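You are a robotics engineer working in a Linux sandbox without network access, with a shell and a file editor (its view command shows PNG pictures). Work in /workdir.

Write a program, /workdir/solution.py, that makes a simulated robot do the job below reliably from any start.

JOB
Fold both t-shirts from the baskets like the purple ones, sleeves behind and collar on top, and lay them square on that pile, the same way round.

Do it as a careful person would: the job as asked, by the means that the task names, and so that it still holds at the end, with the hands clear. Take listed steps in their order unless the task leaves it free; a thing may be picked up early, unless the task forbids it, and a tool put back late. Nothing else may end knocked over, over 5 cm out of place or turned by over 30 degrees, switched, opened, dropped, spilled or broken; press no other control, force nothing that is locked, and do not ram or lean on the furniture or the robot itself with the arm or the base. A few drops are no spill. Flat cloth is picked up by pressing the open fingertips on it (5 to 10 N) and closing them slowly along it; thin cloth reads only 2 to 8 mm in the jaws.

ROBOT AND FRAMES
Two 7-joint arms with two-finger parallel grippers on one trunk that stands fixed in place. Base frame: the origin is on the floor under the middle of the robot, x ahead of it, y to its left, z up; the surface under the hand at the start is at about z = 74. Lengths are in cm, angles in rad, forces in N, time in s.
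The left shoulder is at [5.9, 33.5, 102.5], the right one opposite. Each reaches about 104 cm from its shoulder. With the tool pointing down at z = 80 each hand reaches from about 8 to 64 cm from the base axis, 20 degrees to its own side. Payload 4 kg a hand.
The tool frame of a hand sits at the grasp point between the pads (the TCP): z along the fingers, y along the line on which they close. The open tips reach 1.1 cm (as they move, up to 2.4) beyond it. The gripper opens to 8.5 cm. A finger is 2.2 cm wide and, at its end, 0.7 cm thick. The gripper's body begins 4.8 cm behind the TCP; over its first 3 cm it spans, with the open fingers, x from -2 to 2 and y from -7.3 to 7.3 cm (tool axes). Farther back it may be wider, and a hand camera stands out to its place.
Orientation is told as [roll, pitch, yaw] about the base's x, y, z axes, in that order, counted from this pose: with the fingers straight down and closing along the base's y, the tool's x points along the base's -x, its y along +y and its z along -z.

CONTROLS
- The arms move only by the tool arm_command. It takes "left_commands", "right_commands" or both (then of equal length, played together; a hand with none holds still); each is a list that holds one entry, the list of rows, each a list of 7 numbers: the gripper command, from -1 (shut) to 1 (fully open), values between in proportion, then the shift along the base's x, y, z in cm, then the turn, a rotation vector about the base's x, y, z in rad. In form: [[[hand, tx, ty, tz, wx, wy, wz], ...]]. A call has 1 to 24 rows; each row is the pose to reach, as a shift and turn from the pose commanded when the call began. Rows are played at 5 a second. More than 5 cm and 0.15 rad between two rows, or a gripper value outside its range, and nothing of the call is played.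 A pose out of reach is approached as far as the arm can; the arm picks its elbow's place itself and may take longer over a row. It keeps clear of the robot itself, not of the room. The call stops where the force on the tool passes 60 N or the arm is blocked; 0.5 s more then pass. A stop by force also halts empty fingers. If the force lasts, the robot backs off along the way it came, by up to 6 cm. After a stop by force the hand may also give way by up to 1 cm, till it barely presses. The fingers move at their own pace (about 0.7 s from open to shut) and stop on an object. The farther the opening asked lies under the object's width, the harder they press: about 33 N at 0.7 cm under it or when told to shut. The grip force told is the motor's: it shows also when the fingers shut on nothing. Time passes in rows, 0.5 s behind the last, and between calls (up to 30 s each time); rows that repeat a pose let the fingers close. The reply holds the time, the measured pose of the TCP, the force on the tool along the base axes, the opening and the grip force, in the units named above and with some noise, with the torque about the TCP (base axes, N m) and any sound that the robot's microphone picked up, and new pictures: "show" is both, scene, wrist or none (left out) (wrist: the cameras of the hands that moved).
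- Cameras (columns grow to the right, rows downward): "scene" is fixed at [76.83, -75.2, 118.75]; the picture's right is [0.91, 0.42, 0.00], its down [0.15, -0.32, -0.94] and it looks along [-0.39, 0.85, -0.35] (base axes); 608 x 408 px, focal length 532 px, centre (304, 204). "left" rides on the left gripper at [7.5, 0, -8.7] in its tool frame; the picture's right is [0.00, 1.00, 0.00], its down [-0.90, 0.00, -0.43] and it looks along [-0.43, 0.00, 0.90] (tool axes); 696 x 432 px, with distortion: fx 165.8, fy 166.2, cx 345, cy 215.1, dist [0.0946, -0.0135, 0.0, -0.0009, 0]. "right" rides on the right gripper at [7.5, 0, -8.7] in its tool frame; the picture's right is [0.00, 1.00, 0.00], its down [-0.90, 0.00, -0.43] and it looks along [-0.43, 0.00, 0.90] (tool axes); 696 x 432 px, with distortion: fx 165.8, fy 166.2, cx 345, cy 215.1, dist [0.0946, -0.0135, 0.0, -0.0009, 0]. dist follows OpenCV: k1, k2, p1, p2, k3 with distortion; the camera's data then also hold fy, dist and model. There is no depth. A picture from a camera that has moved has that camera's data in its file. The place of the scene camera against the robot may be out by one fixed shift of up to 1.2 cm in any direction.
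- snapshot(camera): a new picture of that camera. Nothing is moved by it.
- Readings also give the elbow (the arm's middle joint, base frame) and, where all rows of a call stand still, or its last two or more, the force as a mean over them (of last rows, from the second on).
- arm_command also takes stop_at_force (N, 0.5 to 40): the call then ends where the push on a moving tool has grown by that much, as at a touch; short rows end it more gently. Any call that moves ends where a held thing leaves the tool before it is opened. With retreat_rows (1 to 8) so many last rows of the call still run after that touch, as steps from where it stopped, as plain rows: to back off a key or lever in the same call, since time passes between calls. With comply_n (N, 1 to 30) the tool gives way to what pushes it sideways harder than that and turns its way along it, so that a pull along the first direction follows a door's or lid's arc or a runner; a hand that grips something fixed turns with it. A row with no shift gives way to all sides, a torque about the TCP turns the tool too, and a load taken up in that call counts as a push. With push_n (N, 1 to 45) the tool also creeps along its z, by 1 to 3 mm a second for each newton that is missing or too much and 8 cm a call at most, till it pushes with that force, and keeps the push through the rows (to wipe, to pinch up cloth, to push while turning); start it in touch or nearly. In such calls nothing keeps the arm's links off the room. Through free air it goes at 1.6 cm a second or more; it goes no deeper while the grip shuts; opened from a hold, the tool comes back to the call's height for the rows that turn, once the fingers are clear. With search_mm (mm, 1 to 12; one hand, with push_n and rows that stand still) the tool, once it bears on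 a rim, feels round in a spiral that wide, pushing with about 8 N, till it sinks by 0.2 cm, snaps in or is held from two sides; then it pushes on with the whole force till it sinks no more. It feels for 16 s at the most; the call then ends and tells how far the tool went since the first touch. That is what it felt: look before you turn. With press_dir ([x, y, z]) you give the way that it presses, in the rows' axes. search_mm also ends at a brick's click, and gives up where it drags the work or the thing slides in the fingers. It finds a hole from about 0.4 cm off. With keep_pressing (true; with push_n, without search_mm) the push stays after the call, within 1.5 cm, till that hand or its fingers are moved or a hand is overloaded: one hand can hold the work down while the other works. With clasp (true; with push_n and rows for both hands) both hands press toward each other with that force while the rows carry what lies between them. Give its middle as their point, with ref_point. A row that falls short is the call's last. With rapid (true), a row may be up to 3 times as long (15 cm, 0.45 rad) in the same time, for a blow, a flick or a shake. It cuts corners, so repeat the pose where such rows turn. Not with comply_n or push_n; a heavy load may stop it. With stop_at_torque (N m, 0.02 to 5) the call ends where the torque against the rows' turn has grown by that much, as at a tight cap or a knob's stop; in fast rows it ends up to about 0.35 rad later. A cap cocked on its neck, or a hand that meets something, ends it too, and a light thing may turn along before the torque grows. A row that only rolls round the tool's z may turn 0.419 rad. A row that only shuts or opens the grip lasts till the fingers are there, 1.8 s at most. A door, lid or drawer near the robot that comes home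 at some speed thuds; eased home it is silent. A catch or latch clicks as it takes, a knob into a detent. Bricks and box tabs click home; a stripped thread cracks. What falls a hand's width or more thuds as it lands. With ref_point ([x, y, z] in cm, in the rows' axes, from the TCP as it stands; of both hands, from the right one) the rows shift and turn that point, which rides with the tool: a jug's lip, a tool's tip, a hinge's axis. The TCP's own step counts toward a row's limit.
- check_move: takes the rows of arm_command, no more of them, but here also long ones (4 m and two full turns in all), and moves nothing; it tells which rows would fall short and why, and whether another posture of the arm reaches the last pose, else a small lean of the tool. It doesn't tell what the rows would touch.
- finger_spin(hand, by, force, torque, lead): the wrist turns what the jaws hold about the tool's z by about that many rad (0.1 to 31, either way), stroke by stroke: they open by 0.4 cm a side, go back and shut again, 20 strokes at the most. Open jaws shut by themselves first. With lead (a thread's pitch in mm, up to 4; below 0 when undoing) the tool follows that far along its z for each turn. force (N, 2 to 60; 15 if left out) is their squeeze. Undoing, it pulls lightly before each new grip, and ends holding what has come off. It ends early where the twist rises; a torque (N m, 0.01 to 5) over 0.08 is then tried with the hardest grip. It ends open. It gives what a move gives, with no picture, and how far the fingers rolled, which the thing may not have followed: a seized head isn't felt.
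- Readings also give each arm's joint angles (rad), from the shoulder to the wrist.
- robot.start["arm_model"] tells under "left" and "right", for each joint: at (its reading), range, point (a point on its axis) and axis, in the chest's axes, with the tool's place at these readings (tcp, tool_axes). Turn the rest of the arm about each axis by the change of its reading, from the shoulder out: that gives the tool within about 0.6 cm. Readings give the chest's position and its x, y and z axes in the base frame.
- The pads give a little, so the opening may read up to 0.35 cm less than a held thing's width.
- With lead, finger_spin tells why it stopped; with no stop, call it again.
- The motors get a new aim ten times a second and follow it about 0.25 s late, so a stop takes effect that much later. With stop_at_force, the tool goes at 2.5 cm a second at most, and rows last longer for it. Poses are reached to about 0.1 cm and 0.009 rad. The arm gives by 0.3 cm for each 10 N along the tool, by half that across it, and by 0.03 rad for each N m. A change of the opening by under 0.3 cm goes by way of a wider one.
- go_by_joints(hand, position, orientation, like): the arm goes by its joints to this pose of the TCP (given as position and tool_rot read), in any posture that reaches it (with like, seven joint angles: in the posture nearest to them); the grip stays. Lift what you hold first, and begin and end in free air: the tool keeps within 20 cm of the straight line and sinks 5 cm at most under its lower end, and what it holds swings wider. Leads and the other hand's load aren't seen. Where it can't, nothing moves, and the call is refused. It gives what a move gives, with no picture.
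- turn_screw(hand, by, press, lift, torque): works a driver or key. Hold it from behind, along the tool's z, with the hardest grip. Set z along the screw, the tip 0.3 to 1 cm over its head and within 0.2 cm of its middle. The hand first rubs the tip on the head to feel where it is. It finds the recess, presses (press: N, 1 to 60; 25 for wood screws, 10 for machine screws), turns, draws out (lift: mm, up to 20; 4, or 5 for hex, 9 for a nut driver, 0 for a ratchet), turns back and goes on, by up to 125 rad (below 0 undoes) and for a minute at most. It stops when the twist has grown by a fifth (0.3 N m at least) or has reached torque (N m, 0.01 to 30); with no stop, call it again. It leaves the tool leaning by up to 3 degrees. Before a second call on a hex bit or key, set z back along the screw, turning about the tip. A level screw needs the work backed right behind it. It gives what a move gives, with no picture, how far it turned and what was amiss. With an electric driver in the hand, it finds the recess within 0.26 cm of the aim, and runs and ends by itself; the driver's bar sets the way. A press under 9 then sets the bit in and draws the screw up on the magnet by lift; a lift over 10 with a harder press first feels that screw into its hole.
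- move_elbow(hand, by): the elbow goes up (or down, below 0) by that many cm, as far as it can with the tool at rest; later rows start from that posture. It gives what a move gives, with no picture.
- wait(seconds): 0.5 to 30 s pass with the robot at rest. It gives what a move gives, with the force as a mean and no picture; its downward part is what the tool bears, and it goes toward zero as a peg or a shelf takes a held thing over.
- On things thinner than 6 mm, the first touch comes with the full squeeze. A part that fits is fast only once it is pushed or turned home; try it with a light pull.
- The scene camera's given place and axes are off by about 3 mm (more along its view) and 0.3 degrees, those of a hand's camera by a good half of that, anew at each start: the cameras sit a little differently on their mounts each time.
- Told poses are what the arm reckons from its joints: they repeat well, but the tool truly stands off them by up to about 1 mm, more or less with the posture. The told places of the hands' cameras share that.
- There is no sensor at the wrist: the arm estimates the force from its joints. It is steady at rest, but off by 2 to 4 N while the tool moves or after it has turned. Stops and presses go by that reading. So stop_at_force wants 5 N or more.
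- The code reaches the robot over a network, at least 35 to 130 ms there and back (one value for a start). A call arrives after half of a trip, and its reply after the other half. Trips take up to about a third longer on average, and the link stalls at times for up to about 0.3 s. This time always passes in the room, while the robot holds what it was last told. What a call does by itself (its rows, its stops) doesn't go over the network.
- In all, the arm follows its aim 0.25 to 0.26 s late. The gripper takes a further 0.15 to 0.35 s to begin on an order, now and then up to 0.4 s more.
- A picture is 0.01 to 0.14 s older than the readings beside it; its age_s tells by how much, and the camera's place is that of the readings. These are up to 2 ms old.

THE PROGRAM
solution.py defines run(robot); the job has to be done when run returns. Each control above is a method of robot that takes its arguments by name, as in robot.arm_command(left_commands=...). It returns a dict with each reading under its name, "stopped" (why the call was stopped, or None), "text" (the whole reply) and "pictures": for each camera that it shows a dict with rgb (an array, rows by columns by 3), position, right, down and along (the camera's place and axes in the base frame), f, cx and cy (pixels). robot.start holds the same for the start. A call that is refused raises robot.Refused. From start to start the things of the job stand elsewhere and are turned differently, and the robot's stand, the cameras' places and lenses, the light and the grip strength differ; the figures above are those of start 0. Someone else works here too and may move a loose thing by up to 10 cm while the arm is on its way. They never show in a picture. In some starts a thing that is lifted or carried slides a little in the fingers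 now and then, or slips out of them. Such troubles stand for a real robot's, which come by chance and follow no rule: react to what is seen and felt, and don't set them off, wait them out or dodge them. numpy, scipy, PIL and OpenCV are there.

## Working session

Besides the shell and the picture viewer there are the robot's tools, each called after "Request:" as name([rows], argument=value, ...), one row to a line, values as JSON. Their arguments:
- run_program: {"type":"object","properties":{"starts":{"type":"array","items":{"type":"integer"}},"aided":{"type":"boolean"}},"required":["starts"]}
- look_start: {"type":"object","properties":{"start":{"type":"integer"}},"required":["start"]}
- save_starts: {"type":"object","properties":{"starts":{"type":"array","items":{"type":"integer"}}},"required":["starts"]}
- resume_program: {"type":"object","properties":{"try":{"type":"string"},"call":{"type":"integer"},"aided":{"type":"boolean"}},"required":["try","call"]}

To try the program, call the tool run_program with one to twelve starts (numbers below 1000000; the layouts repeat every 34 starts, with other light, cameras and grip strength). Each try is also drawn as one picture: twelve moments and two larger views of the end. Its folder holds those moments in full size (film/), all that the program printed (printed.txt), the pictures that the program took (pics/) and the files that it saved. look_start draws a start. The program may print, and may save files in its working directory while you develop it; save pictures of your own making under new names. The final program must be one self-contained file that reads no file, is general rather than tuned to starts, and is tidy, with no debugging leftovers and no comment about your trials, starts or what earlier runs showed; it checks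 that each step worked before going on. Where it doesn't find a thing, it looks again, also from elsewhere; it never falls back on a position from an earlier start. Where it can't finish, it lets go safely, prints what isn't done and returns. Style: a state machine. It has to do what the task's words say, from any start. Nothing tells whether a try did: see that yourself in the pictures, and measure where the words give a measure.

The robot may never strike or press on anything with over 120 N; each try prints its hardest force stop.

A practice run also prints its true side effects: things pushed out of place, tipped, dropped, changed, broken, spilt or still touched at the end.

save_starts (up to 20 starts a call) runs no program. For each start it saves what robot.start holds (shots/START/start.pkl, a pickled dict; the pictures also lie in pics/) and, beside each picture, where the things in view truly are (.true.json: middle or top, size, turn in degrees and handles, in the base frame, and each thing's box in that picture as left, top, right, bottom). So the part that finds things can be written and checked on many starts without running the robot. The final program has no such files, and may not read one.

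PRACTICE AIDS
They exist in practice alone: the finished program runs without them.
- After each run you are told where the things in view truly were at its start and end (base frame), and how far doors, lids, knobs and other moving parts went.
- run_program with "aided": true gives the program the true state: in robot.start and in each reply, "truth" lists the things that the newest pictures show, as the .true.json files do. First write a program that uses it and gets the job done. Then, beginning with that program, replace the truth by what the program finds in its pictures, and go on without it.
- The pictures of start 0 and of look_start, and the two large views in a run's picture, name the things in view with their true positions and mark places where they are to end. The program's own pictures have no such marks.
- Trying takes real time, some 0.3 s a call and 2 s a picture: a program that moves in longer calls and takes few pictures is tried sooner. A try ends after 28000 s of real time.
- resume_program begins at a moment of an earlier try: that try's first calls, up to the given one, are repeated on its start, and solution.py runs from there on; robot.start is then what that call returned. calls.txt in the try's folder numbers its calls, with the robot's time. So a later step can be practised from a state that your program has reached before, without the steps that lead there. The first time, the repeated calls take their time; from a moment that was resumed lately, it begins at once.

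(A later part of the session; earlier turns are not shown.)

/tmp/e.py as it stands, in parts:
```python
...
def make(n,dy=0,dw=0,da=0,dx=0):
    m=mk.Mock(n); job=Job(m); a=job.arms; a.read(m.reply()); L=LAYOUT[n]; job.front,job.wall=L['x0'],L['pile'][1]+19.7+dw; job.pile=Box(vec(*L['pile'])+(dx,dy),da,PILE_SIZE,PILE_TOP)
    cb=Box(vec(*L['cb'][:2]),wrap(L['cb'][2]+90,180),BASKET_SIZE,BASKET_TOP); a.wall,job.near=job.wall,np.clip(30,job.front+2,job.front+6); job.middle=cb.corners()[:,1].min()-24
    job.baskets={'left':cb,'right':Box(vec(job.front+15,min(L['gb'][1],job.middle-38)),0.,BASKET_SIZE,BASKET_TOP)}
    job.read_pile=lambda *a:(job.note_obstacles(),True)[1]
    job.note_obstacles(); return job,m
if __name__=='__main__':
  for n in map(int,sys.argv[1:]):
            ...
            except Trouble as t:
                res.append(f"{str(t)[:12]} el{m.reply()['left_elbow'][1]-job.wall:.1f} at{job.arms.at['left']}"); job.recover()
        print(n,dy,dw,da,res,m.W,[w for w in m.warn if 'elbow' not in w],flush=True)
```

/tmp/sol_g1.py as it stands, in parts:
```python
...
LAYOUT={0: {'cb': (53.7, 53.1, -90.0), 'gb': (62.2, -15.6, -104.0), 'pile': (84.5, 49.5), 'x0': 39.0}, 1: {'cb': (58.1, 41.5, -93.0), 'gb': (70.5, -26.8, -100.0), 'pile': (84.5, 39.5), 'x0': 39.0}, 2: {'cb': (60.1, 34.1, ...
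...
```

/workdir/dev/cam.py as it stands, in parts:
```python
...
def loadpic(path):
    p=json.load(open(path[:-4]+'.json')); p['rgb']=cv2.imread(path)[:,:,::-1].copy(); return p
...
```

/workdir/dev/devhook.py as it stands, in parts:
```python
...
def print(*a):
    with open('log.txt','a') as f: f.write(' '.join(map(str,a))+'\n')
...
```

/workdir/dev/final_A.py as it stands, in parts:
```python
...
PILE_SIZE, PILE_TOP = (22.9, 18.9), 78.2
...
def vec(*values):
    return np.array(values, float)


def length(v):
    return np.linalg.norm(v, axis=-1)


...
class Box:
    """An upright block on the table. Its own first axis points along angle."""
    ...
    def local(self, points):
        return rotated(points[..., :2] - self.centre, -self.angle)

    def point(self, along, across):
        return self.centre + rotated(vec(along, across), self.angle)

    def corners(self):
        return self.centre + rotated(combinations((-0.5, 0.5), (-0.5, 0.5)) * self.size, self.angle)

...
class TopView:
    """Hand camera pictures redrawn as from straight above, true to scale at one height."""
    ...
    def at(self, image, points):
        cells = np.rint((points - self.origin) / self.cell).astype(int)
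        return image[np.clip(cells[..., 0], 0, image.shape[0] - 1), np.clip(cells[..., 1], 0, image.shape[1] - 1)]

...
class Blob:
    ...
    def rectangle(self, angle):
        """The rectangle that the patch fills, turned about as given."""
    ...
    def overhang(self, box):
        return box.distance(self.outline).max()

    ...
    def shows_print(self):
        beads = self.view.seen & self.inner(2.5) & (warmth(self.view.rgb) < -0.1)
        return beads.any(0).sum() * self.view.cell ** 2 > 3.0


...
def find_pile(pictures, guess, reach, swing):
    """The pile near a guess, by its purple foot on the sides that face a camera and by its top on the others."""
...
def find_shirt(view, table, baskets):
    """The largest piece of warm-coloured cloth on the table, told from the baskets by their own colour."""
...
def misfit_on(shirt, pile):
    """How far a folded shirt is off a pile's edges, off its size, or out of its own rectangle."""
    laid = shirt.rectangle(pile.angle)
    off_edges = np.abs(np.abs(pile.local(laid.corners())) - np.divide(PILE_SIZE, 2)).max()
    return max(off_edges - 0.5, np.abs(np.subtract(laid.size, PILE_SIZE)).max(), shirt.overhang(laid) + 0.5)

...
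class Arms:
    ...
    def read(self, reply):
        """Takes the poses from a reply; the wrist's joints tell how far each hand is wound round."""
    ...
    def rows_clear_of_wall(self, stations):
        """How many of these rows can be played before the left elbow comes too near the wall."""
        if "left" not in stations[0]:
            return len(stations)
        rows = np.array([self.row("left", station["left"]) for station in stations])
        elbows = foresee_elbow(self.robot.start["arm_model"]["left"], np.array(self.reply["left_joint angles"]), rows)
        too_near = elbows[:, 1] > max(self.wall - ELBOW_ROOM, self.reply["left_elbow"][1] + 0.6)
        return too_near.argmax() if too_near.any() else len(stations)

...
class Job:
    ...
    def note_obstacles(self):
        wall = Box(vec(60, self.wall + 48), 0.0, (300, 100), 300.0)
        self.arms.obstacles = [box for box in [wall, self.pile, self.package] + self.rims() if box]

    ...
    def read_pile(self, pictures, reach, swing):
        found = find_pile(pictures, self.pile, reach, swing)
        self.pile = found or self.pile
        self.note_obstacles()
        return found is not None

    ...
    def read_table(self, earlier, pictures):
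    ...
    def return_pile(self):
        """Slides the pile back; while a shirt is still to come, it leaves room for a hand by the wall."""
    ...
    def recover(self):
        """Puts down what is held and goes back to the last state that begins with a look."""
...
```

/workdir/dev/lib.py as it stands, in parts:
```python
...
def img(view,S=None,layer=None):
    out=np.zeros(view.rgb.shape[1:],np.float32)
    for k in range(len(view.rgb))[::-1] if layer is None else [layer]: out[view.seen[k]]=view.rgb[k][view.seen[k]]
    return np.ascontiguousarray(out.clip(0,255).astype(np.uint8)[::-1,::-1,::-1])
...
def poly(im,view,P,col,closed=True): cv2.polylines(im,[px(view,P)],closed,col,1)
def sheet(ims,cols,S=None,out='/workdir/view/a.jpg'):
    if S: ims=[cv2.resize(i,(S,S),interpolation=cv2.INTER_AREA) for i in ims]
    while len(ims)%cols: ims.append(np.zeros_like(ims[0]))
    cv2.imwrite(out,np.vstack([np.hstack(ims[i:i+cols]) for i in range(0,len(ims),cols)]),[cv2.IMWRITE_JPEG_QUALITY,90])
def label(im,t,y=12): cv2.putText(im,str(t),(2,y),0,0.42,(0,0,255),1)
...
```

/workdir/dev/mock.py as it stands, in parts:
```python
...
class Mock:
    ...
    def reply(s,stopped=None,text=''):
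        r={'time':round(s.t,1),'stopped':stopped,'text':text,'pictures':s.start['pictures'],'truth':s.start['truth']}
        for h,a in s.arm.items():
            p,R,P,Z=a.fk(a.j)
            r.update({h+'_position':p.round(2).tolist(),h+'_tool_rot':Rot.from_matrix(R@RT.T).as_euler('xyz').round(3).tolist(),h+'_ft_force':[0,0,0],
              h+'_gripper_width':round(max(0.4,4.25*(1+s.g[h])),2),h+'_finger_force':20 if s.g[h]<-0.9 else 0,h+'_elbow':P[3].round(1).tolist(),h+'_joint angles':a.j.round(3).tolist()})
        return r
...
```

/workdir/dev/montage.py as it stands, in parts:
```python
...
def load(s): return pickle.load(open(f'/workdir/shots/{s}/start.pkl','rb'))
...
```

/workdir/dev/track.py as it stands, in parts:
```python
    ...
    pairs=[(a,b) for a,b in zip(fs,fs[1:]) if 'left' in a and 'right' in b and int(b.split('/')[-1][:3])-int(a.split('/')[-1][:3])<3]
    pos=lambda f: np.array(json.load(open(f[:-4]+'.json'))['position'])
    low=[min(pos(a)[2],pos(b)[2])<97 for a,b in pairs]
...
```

```bash
cd /workdir; cat > /tmp/e702.py <<'EOF'
src=open('/tmp/e.py').read(); exec(src[:src.index("if __name__")])
d='/workdir/runs/027_start702/pics/'
P=lambda *n:[loadpic(glob.glob(d+f'{k:03d}_*.png')[0]) for k in n]
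job,m=make(22); del job.read_pile
first=[loadpic(d+'000_left.png'),loadpic(d+'000_right.png')]
print(job.read_table(first,P(4,5)),job.wall,job.front,job.pile,job.baskets['left'])
job.read_pile(P(116,117),12,30); home=job.pile; print(home)
job.pile=replace(job.pile,top=81.2); job.read_pile(P(135,136),12,30); print(job.pile)
job.read_pile=lambda *a:(job.note_obstacles(),True)[1]; job.pile_home=home; job.waiting=['right']
mv=job.arms.move
def move(path,*a,**k):
    try: mv(path,*a,**k)
    finally: print('  move',[s.get('left') for s in path][-2:],'elbow',m.reply()['left_elbow'],m.reply()['left_joint angles'])
job.arms.move=move
for k in range(2):
    try: print(job.return_pile()); break
    except Trouble as t: print('T',t); job.recover()
print(m.warn,m.W)
import json
for k in (135,149,159,169): print(json.load(open(d+f'{k}_left.json'))['position'])
EOF
python3 /tmp/e702.py
```

```text
True 54.25 24.0 Box(centre=array([69.6, 35.1]), angle=np.float64(2.0), size=(22.9, 18.9), top=78.2) Box(centre=array([42.7, 37.2]), angle=np.float64(3.5), size=(23.5, 28.0), top=78.0)
Box(centre=array([69.5, 35. ]), angle=np.float64(1.5), size=(22.9, 18.9), top=78.2)
Box(centre=array([69.4, 34.9]), angle=np.float64(1.5), size=(22.9, 18.9), top=81.2)
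  move [array([ 43.7,  37.4, 104.8,   4.6,  -8.9, -43.7,   8.5]), array([ 43.4,  39.2, 104. ,   5.7, -11.1,  -9.6,   8.5])] elbow [11.1, 36.1, 144.1] [-0.451, 0.142, -0.106, 1.673, -0.208, 1.303, 0.566]
  move [array([ 69. ,  47.2,  88.2,   7.5,   2.8, -73.5,   0. ]), array([ 69. ,  47.2,  82.2,   9. ,   0.2, -73.5,   0. ])] elbow [35.9, 44.8, 129.6] [-0.359, 0.874, -0.242, 1.203, 0.194, 0.932, 1.394]
  move [array([ 69. ,  47.2,  74.6,   9. ,   0.2, -73.5,   0. ])] elbow [38.5, 45.5, 126.2] [-0.351, 0.976, -0.221, 1.257, 0.214, 0.776, 1.38]
  move [array([ 69. ,  47.2,  74.6,   9. ,   0.2, -73.5,   0. ]), array([ 69.1,  42.8,  75. ,  30.2,  -8.2, -88.5,   0. ])] elbow [36.4, 42.6, 129.9] [-0.288, 0.861, -0.003, 1.625, -0.706, 0.339, 2.4]
T the left elbow would meet the wall
  move [None, None] elbow [36.4, 42.6, 129.9] [-0.288, 0.861, -0.003, 1.625, -0.706, 0.339, 2.4]
  move [None, None] elbow [36.4, 42.6, 129.9] [-0.288, 0.861, -0.003, 1.625, -0.706, 0.339, 2.4]
  move [array([ 41.6,   5.6,  85.6,   7.8,  -7.8, -84.7,   0. ]), array([ 34. ,  11.6,  76. ,   0. ,   0. , -84.7,   0. ])] elbow [21.7, 16.6, 137.9] [0.831, 0.568, 0.246, 2.166, -0.313, 0.441, 1.141]
  move [array([ 34. ,  11.6,  77.5,   0. ,  -0.1, -84.8,   3.5]), array([ 34. ,  11.6,  83.5,   0. ,  -0.1, -84.8,   3.5])] elbow [16.3, 20.4, 141.3] [0.92, 0.391, 0.351, 2.098, -0.21, 0.685, 1.05]
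  move [array([ 41. ,  32.3, 100. ,  -1.7,  -8.3, -28.4,   7.2]), array([ 43.4,  39.2, 104. ,   5.7, -11.1,  -9.6,   8.5])] elbow [13.3, 30.9, 143.9] [0.383, 0.169, 0.885, 1.697, -0.357, 1.356, 0.743]
  move [array([ 69. ,  47.2,  88.2,   7.5,   2.8, -73.5,   0. ]), array([ 69. ,  47.2,  82.2,   9. ,   0.2, -73.5,   0. ])] elbow [36.0, 44.4, 129.7] [-0.347, 0.871, -0.217, 1.204, 0.17, 0.93, 1.41]
  move [array([ 69. ,  47.2,  74.6,   9. ,   0.2, -73.5,   0. ])] elbow [38.5, 45.1, 126.3] [-0.34, 0.973, -0.198, 1.258, 0.188, 0.774, 1.398]
  move [array([ 69. ,  47.2,  74.6,   9. ,   0.2, -73.5,   0. ]), array([ 69.1,  42.8,  75. ,  30.2,  -8.2, -88.5,   0. ])] elbow [36.5, 42.5, 129.9] [-0.286, 0.861, 0.002, 1.626, -0.715, 0.34, 2.407]
T the left elbow would meet the wall
  move [None, None] elbow [36.5, 42.5, 129.9] [-0.286, 0.861, 0.002, 1.626, -0.715, 0.34, 2.407]
  move [None, None] elbow [36.5, 42.5, 129.9] [-0.286, 0.861, 0.002, 1.626, -0.715, 0.34, 2.407]
  move [array([ 41.6,   5.6,  85.6,   7.8,  -7.8, -84.7,   0. ]), array([ 34. ,  11.6,  76. ,   0. ,   0. , -84.7,   0. ])] elbow [21.7, 16.5, 137.9] [0.833, 0.568, 0.248, 2.166, -0.315, 0.44, 1.142]
  move [array([ 34. ,  11.6,  77.5,   0. ,   0. , -84.7,   3.5]), array([ 34. ,  11.6,  83.5,   0. ,   0. , -84.7,   3.5])] elbow [16.3, 20.4, 141.3] [0.923, 0.391, 0.354, 2.098, -0.211, 0.684, 1.05]
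{'call 5: move_elbow', 'call 20: move_elbow', 'call 9: move_elbow', 'call 22: move_elbow', 'call 7: move_elbow', 'call 24: move_elbow'} {}
[49.83, 40.28, 115.94]
[50.27, 40.56, 115.54]
[49.75, 40.49, 115.91]
[50.33, 40.48, 115.62]
```

```bash
cd /workdir; cat >> /tmp/e702.py <<'EOF'
print('-----')
fe=foresee_elbow
def foresee_elbow(model,j,rows):
    r=fe(model,j,rows); print('     j',j,'rows',len(rows),'elbow y',r[:,1],'at',job.arms.at['left'],'last row',rows[-1]); return r
try: job.return_pile()
except Trouble as t: print('T',t)
EOF
python3 /tmp/e702.py | sed -n '/-----/,$p' | cut -c1-260
```

```text
-----
     j [ 0.9  0.4  0.4  2.1 -0.2  0.7  1.1] rows 18 elbow y [21.7 23.  24.4 25.7 26.8 27.9 28.6 29.1 29.4 29.7 29.7 29.7 29.6 29.5 30.  30.3 30.6 30.9] at [ 34.   11.6  83.5   0.    0.  -84.7   3.5] last row [ 1.   9.1 28.2 20.4 -0.2  0.   1.3]
  move [array([ 41. ,  32.3, 100. ,  -1.7,  -8.3, -28.4,   7.2]), array([ 43.4,  39.2, 104. ,   5.7, -11.1,  -9.6,   8.5])] elbow [13.3, 30.9, 143.9] [0.387, 0.168, 0.889, 1.698, -0.357, 1.355, 0.744]
     j [-0.4  0.1 -0.1  1.7 -0.2  1.3  0.6] rows 11 elbow y [37.  38.  38.9 39.8 40.6 41.3 41.9 42.3 42.7 43.5 44.4] at [ 43.4  39.2 104.    5.7 -11.1  -9.6   8.5] last row [ -1.   25.5   7.5 -21.8   0.3  -0.2  -1.1]
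  move [array([ 69. ,  47.2,  88.2,   7.5,   2.8, -73.5,   0. ]), array([ 69. ,  47.2,  82.2,   9. ,   0.2, -73.5,   0. ])] elbow [36.0, 44.4, 129.7] [-0.347, 0.871, -0.217, 1.204, 0.17, 0.93, 1.41]
     j [-0.3  0.9 -0.2  1.2  0.2  0.9  1.4] rows 2 elbow y [44.8 45.1] at [ 69.   47.2  82.2   9.    0.2 -73.5   0. ] last row [-1.  -0.   0.  -7.6  0.   0.  -0. ]
  move [array([ 69. ,  47.2,  74.6,   9. ,   0.2, -73.5,   0. ])] elbow [38.5, 45.1, 126.3] [-0.34, 0.973, -0.198, 1.258, 0.188, 0.774, 1.398]
     j [-0.3  1.  -0.2  1.3  0.2  0.8  1.4] rows 5 elbow y [45.1 46.4 48.  49.7 51.6] at [ 69.   47.2  74.6   9.    0.3 -73.5   0. ] last row [-1.  -0.7 -4.1  0.1 -0.1 -0.4 -0.3]
     j [-0.2  1.   0.   1.3 -0.1  0.8  1.6] rows 5 elbow y [41.4 43.  44.9 47.5 50.6] at [ 69.   47.2  74.6   9.    0.3 -73.5   0. ] last row [-1.  -0.7 -4.1  0.1 -0.1 -0.4 -0.3]
     j [-0.4  0.9 -0.2  1.5 -0.1  0.4  1.8] rows 2 elbow y [47.6 50.7] at [ 69.   45.   74.8  19.6  -4.  -81.    0. ] last row [-1.  -0.3 -2.  -0.  -0.  -0.2 -0.1]
     j [-0.3  0.9  0.   1.5 -0.4  0.5  2. ] rows 2 elbow y [45.4 49.7] at [ 69.   45.   74.8  19.6  -4.  -81.    0. ] last row [-1.  -0.3 -2.  -0.  -0.  -0.2 -0.1]
     j [-0.4  0.9 -0.1  1.6 -0.4  0.3  2.1] rows 1 elbow y [49.6] at [ 69.1  43.9  74.9  25.   -6.1 -84.7   0. ] last row [-1.  -0.2 -1.  -0.  -0.  -0.1 -0.1]
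     j [-0.3  0.9  0.   1.6 -0.7  0.3  2.4] rows 1 elbow y [48.1] at [ 69.1  43.9  74.9  25.   -6.1 -84.7   0. ] last row [-1.  -0.2 -1.  -0.  -0.  -0.1 -0.1]
  move [array([ 69. ,  47.2,  74.6,   9. ,   0.2, -73.5,   0. ]), array([ 69.1,  42.8,  75. ,  30.2,  -8.2, -88.5,   0. ])] elbow [36.5, 42.5, 129.9] [-0.286, 0.861, 0.002, 1.626, -0.715, 0.34, 2.407]
T the left elbow would meet the wall
```

```bash
cd /workdir; cat > dev/stk.py <<'EOF'
exec(open('/workdir/dev/lib.py').read())
import json
ims=[]
for n in map(int,sys.argv[3:]):
    d=f'/workdir/runs/{sys.argv[1]}_start{n}/pics/'; L=LAYOUT[n%34]
    fs=[f for f in sorted(glob.glob(d+'*.png')) if 'scene' not in f][2:]
    num=lambda f:int(f.split('/')[-1][:3]); groups=[]
    for f in fs:
        if groups and 'right' in f and 'left' in groups[-1][-1] and num(f)-num(groups[-1][-1])<3: groups[-1].append(f)
        else: groups.append([f])
    J=lambda f: json.load(open(f[:-4]+'.json')); k=0
    def spot(f):
        j=J(f); p,a=np.array(j['position']),np.array(j['along']); return p,p+a*(75-p[2])/a[2]
    for i,g in enumerate(groups[1:],1):
        if len(groups[i-1])<2 or num(g[0])-num(groups[i-1][-1])<9: continue
        if abs(spot(groups[i-1][0])[0][2]-115.5)>3.5: continue
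        ps=[loadpic(f) for f in g]; z=79.2+3*min(k,1)
        v=TopView(ps,z,vec(L['pile'][0],L['pile'][1]-20),(44,90)); sh=find_shirt(v,Box(vec(70,0),0.,(200,300)),[])
        if not sh or not sh.shows_print() or abs(sh.centre[0]-L['pile'][0])>5: continue
        pile=find_pile([loadpic(f) for f in groups[i-1]],Box(sh.centre,0.,PILE_SIZE,z-1),5,12)
        if not pile: continue
        k+=1; r=sh.rectangle(pile.angle); loc=pile.local(r.centre)
        inner=np.array([r.point(a*(r.size[0]/2),b*(r.size[1]/2)) for a in (-1,1) for b in (-1,1)])
        gaps=length(inner[:,None]-sh.outline).min(1)
        print(n,num(g[0]),f'off ({loc[0]:+.1f},{loc[1]:+.1f}) ang {r.angle-pile.angle:+.1f} pile {pile.angle:+.1f} size {r.size[0]:.1f}x{r.size[1]:.1f} over {sh.overhang(r):.1f} pileover {sh.overhang(pile):.1f} misfit {misfit_on(sh,pile):.1f} corner gaps {gaps.round(1)}',flush=True)
        v=TopView(ps,z,pile.centre,36); im=img(v); poly(im,v,pile.corners()[[0,1,3,2]],(255,255,255)); im=cv2.resize(im,(260,260),interpolation=cv2.INTER_CUBIC); label(im,f'{n} {num(g[0])}'); ims.append(im)
pickle.dump(ims,open(f'/tmp/stk{sys.argv[2]}.pkl','wb'))
EOF
export OMP_NUM_THREADS=1; python3 dev/stk.py 027 a 690 693 694 698 699 700 > /tmp/s1.txt & python3 dev/stk.py 027 b 702 704 708 709 712 713 > /tmp/s2.txt; wait; cat /tmp/s1.txt /tmp/s2.txt; python3 - <<'EOF'
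exec(open('/workdir/dev/lib.py').read())
sheet(pickle.load(open('/tmp/stka.pkl','rb'))+pickle.load(open('/tmp/stkb.pkl','rb')),6)
EOF
```

```text
690 150 off (+0.1,-1.6) ang -1.9 pile +4.0 size 22.6x19.8 over 0.8 pileover 2.7 misfit 1.9 corner gaps [1.8 1.5 1.8 1.3]
690 621 off (-0.7,-0.6) ang +1.9 pile +5.0 size 21.6x19.2 over 0.7 pileover 1.0 misfit 1.3 corner gaps [1.1 1.8 1.7 1. ]
693 157 off (+0.4,-1.0) ang -1.9 pile +7.5 size 21.6x19.4 over 0.7 pileover 1.9 misfit 1.3 corner gaps [1.5 1.2 1.2 0.7]
693 356 off (-1.5,-0.4) ang +3.4 pile -0.5 size 21.1x18.6 over 1.1 pileover 0.7 misfit 2.5 corner gaps [1.3 1.8 0.5 1.7]
694 155 off (+0.7,+0.1) ang +0.2 pile +0.0 size 22.0x19.8 over 0.8 pileover 1.3 misfit 1.3 corner gaps [1.5 2.2 1.1 1.8]
694 286 off (-1.1,-0.7) ang +0.4 pile +0.0 size 21.1x19.5 over 0.9 pileover 1.3 misfit 1.8 corner gaps [1.6 1.6 0.9 1.7]
698 160 off (-0.2,-1.3) ang +2.5 pile +1.5 size 22.8x19.8 over 0.9 pileover 2.1 misfit 1.8 corner gaps [1.7 2.3 1.6 0.8]
698 360 off (-1.3,-1.3) ang +0.4 pile +7.5 size 21.0x20.4 over 0.9 pileover 2.5 misfit 1.9 corner gaps [1.7 1.8 2.4 1. ]
699 606 off (-0.4,-1.3) ang -3.6 pile +6.0 size 23.1x18.5 over 1.0 pileover 2.5 misfit 1.7 corner gaps [1.3 1.4 1.6 0.4]
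699 826 off (-1.0,-0.4) ang +3.9 pile +7.0 size 21.3x18.7 over 0.7 pileover 0.8 misfit 2.0 corner gaps [0.8 1.5 1.6 2.2]
700 143 off (+0.3,-0.1) ang +1.8 pile +0.0 size 22.4x19.9 over 0.7 pileover 1.1 misfit 1.2 corner gaps [1.3 1.7 0.9 0.9]
700 288 off (-0.6,-0.5) ang +1.5 pile +1.5 size 21.5x18.4 over 0.8 pileover 0.5 misfit 1.4 corner gaps [1.4 1.2 1.2 1.5]
702 131 off (+0.2,-0.6) ang +0.4 pile +0.0 size 23.0x19.0 over 0.9 pileover 1.3 misfit 1.4 corner gaps [1.6 1.1 0.7 1.1]
702 149 off (-2.0,-1.0) ang -6.2 pile +0.5 size 20.3x17.1 over 1.7 pileover 2.2 misfit 3.8 corner gaps [2.  1.7 0.8 1.3]
702 159 off (-1.9,-1.1) ang -5.8 pile +0.5 size 20.3x17.0 over 1.6 pileover 2.3 misfit 3.6 corner gaps [1.9 1.5 0.9 1.3]
702 169 off (-2.0,-1.2) ang -6.3 pile +0.5 size 20.3x17.1 over 1.7 pileover 2.3 misfit 3.8 corner gaps [2.1 1.7 0.7 1.3]
702 179 off (-2.0,-1.0) ang -5.9 pile +0.5 size 20.3x17.3 over 1.7 pileover 2.3 misfit 3.7 corner gaps [2.  1.8 0.9 1.4]
702 189 off (-1.8,-0.8) ang -8.6 pile +3.0 size 20.3x17.4 over 1.7 pileover 2.4 misfit 4.1 corner gaps [2.1 1.8 0.8 1.4]
702 199 off (-1.8,-0.9) ang -8.3 pile +3.0 size 20.3x17.3 over 1.7 pileover 2.5 misfit 4.0 corner gaps [2.1 1.8 0.8 1.4]
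702 209 off (-1.9,-1.7) ang -8.6 pile +3.0 size 20.3x18.3 over 1.7 pileover 2.6 misfit 4.2 corner gaps [2.7 1.6 0.3 1.3]
702 219 off (-1.8,-1.0) ang -8.3 pile +3.0 size 20.3x17.0 over 1.6 pileover 2.4 misfit 4.0 corner gaps [1.9 1.6 0.9 1.3]
702 229 off (-2.0,-1.0) ang -6.1 pile +0.5 size 20.3x17.1 over 1.7 pileover 2.2 misfit 3.8 corner gaps [2.1 1.7 0.7 1.3]
702 248 off (-2.0,-1.0) ang -6.1 pile +0.5 size 20.3x17.1 over 1.7 pileover 2.2 misfit 3.8 corner gaps [2.1 1.6 0.8 1.3]
702 258 off (-1.8,-0.9) ang -8.0 pile +3.0 size 20.3x17.3 over 1.6 pileover 2.4 misfit 3.9 corner gaps [1.9 1.7 0.7 1.4]
702 268 off (-2.0,-1.0) ang -6.1 pile +0.5 size 20.3x17.1 over 1.7 pileover 2.2 misfit 3.7 corner gaps [2.  1.6 0.7 1.4]
702 287 off (-2.0,-1.0) ang -6.0 pile +0.5 size 20.3x17.1 over 1.7 pileover 2.2 misfit 3.8 corner gaps [2.1 1.6 0.8 1.3]
702 307 off (-1.8,-1.2) ang -8.6 pile +3.0 size 20.3x17.3 over 1.6 pileover 2.6 misfit 4.0 corner gaps [2.1 1.7 0.6 1.4]
702 318 off (-2.0,-1.1) ang -5.6 pile +0.5 size 20.4x17.0 over 1.6 pileover 2.2 misfit 3.6 corner gaps [1.9 1.6 0.7 1.3]
702 339 off (-2.0,-1.1) ang -5.9 pile +0.5 size 20.3x17.0 over 1.7 pileover 2.2 misfit 3.7 corner gaps [2.  1.7 0.9 1.3]
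702 358 off (-1.8,-0.9) ang -8.3 pile +3.0 size 20.3x17.3 over 1.6 pileover 2.5 misfit 3.9 corner gaps [2.  1.8 0.9 1.4]
702 377 off (-1.8,-1.7) ang -7.3 pile +3.0 size 20.2x18.8 over 1.5 pileover 2.5 misfit 3.9 corner gaps [2.8 1.6 0.5 1.4]
704 137 off (+0.1,-0.8) ang -3.9 pile +1.5 size 21.9x19.7 over 0.5 pileover 1.7 misfit 1.4 corner gaps [1.1 1.6 1.2 1.9]
704 261 off (-0.7,-0.4) ang -1.4 pile +1.5 size 20.5x18.5 over 1.0 pileover 0.7 misfit 2.4 corner gaps [1.5 1.1 0.6 1.4]
708 152 off (-0.3,-0.5) ang -1.9 pile +0.0 size 22.5x19.2 over 0.8 pileover 1.2 misfit 1.3 corner gaps [1.6 1.  0.7 1.1]
708 262 off (-1.1,-0.2) ang +2.5 pile +0.0 size 21.1x19.1 over 0.6 pileover 0.4 misfit 2.0 corner gaps [2.  1.8 0.9 1.3]
708 469 off (-0.6,-0.5) ang +0.7 pile +0.0 size 21.2x19.5 over 0.7 pileover 1.0 misfit 1.7 corner gaps [1.9 1.1 0.4 1.8]
709 126 off (-0.2,-0.3) ang -1.7 pile +0.0 size 23.4x19.5 over 0.4 pileover 1.1 misfit 0.9 corner gaps [1.9 1.4 0.5 1.9]
709 234 off (-0.6,-0.0) ang -3.2 pile +0.0 size 21.0x18.7 over 0.9 pileover 0.4 misfit 1.9 corner gaps [1.4 1.3 0.8 2. ]
712 160 off (-0.4,-1.3) ang +1.6 pile +1.5 size 22.6x19.0 over 0.8 pileover 1.9 misfit 1.3 corner gaps [1.3 2.2 1.7 0.3]
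712 399 off (-1.2,-1.4) ang +0.3 pile +0.5 size 21.2x19.4 over 0.4 pileover 2.0 misfit 1.7 corner gaps [1.6 1.4 2.3 1.9]
713 130 off (-0.7,+0.1) ang +0.7 pile +1.5 size 22.6x18.8 over 1.1 pileover 0.7 misfit 1.6 corner gaps [1.2 0.8 0.3 1.6]
```

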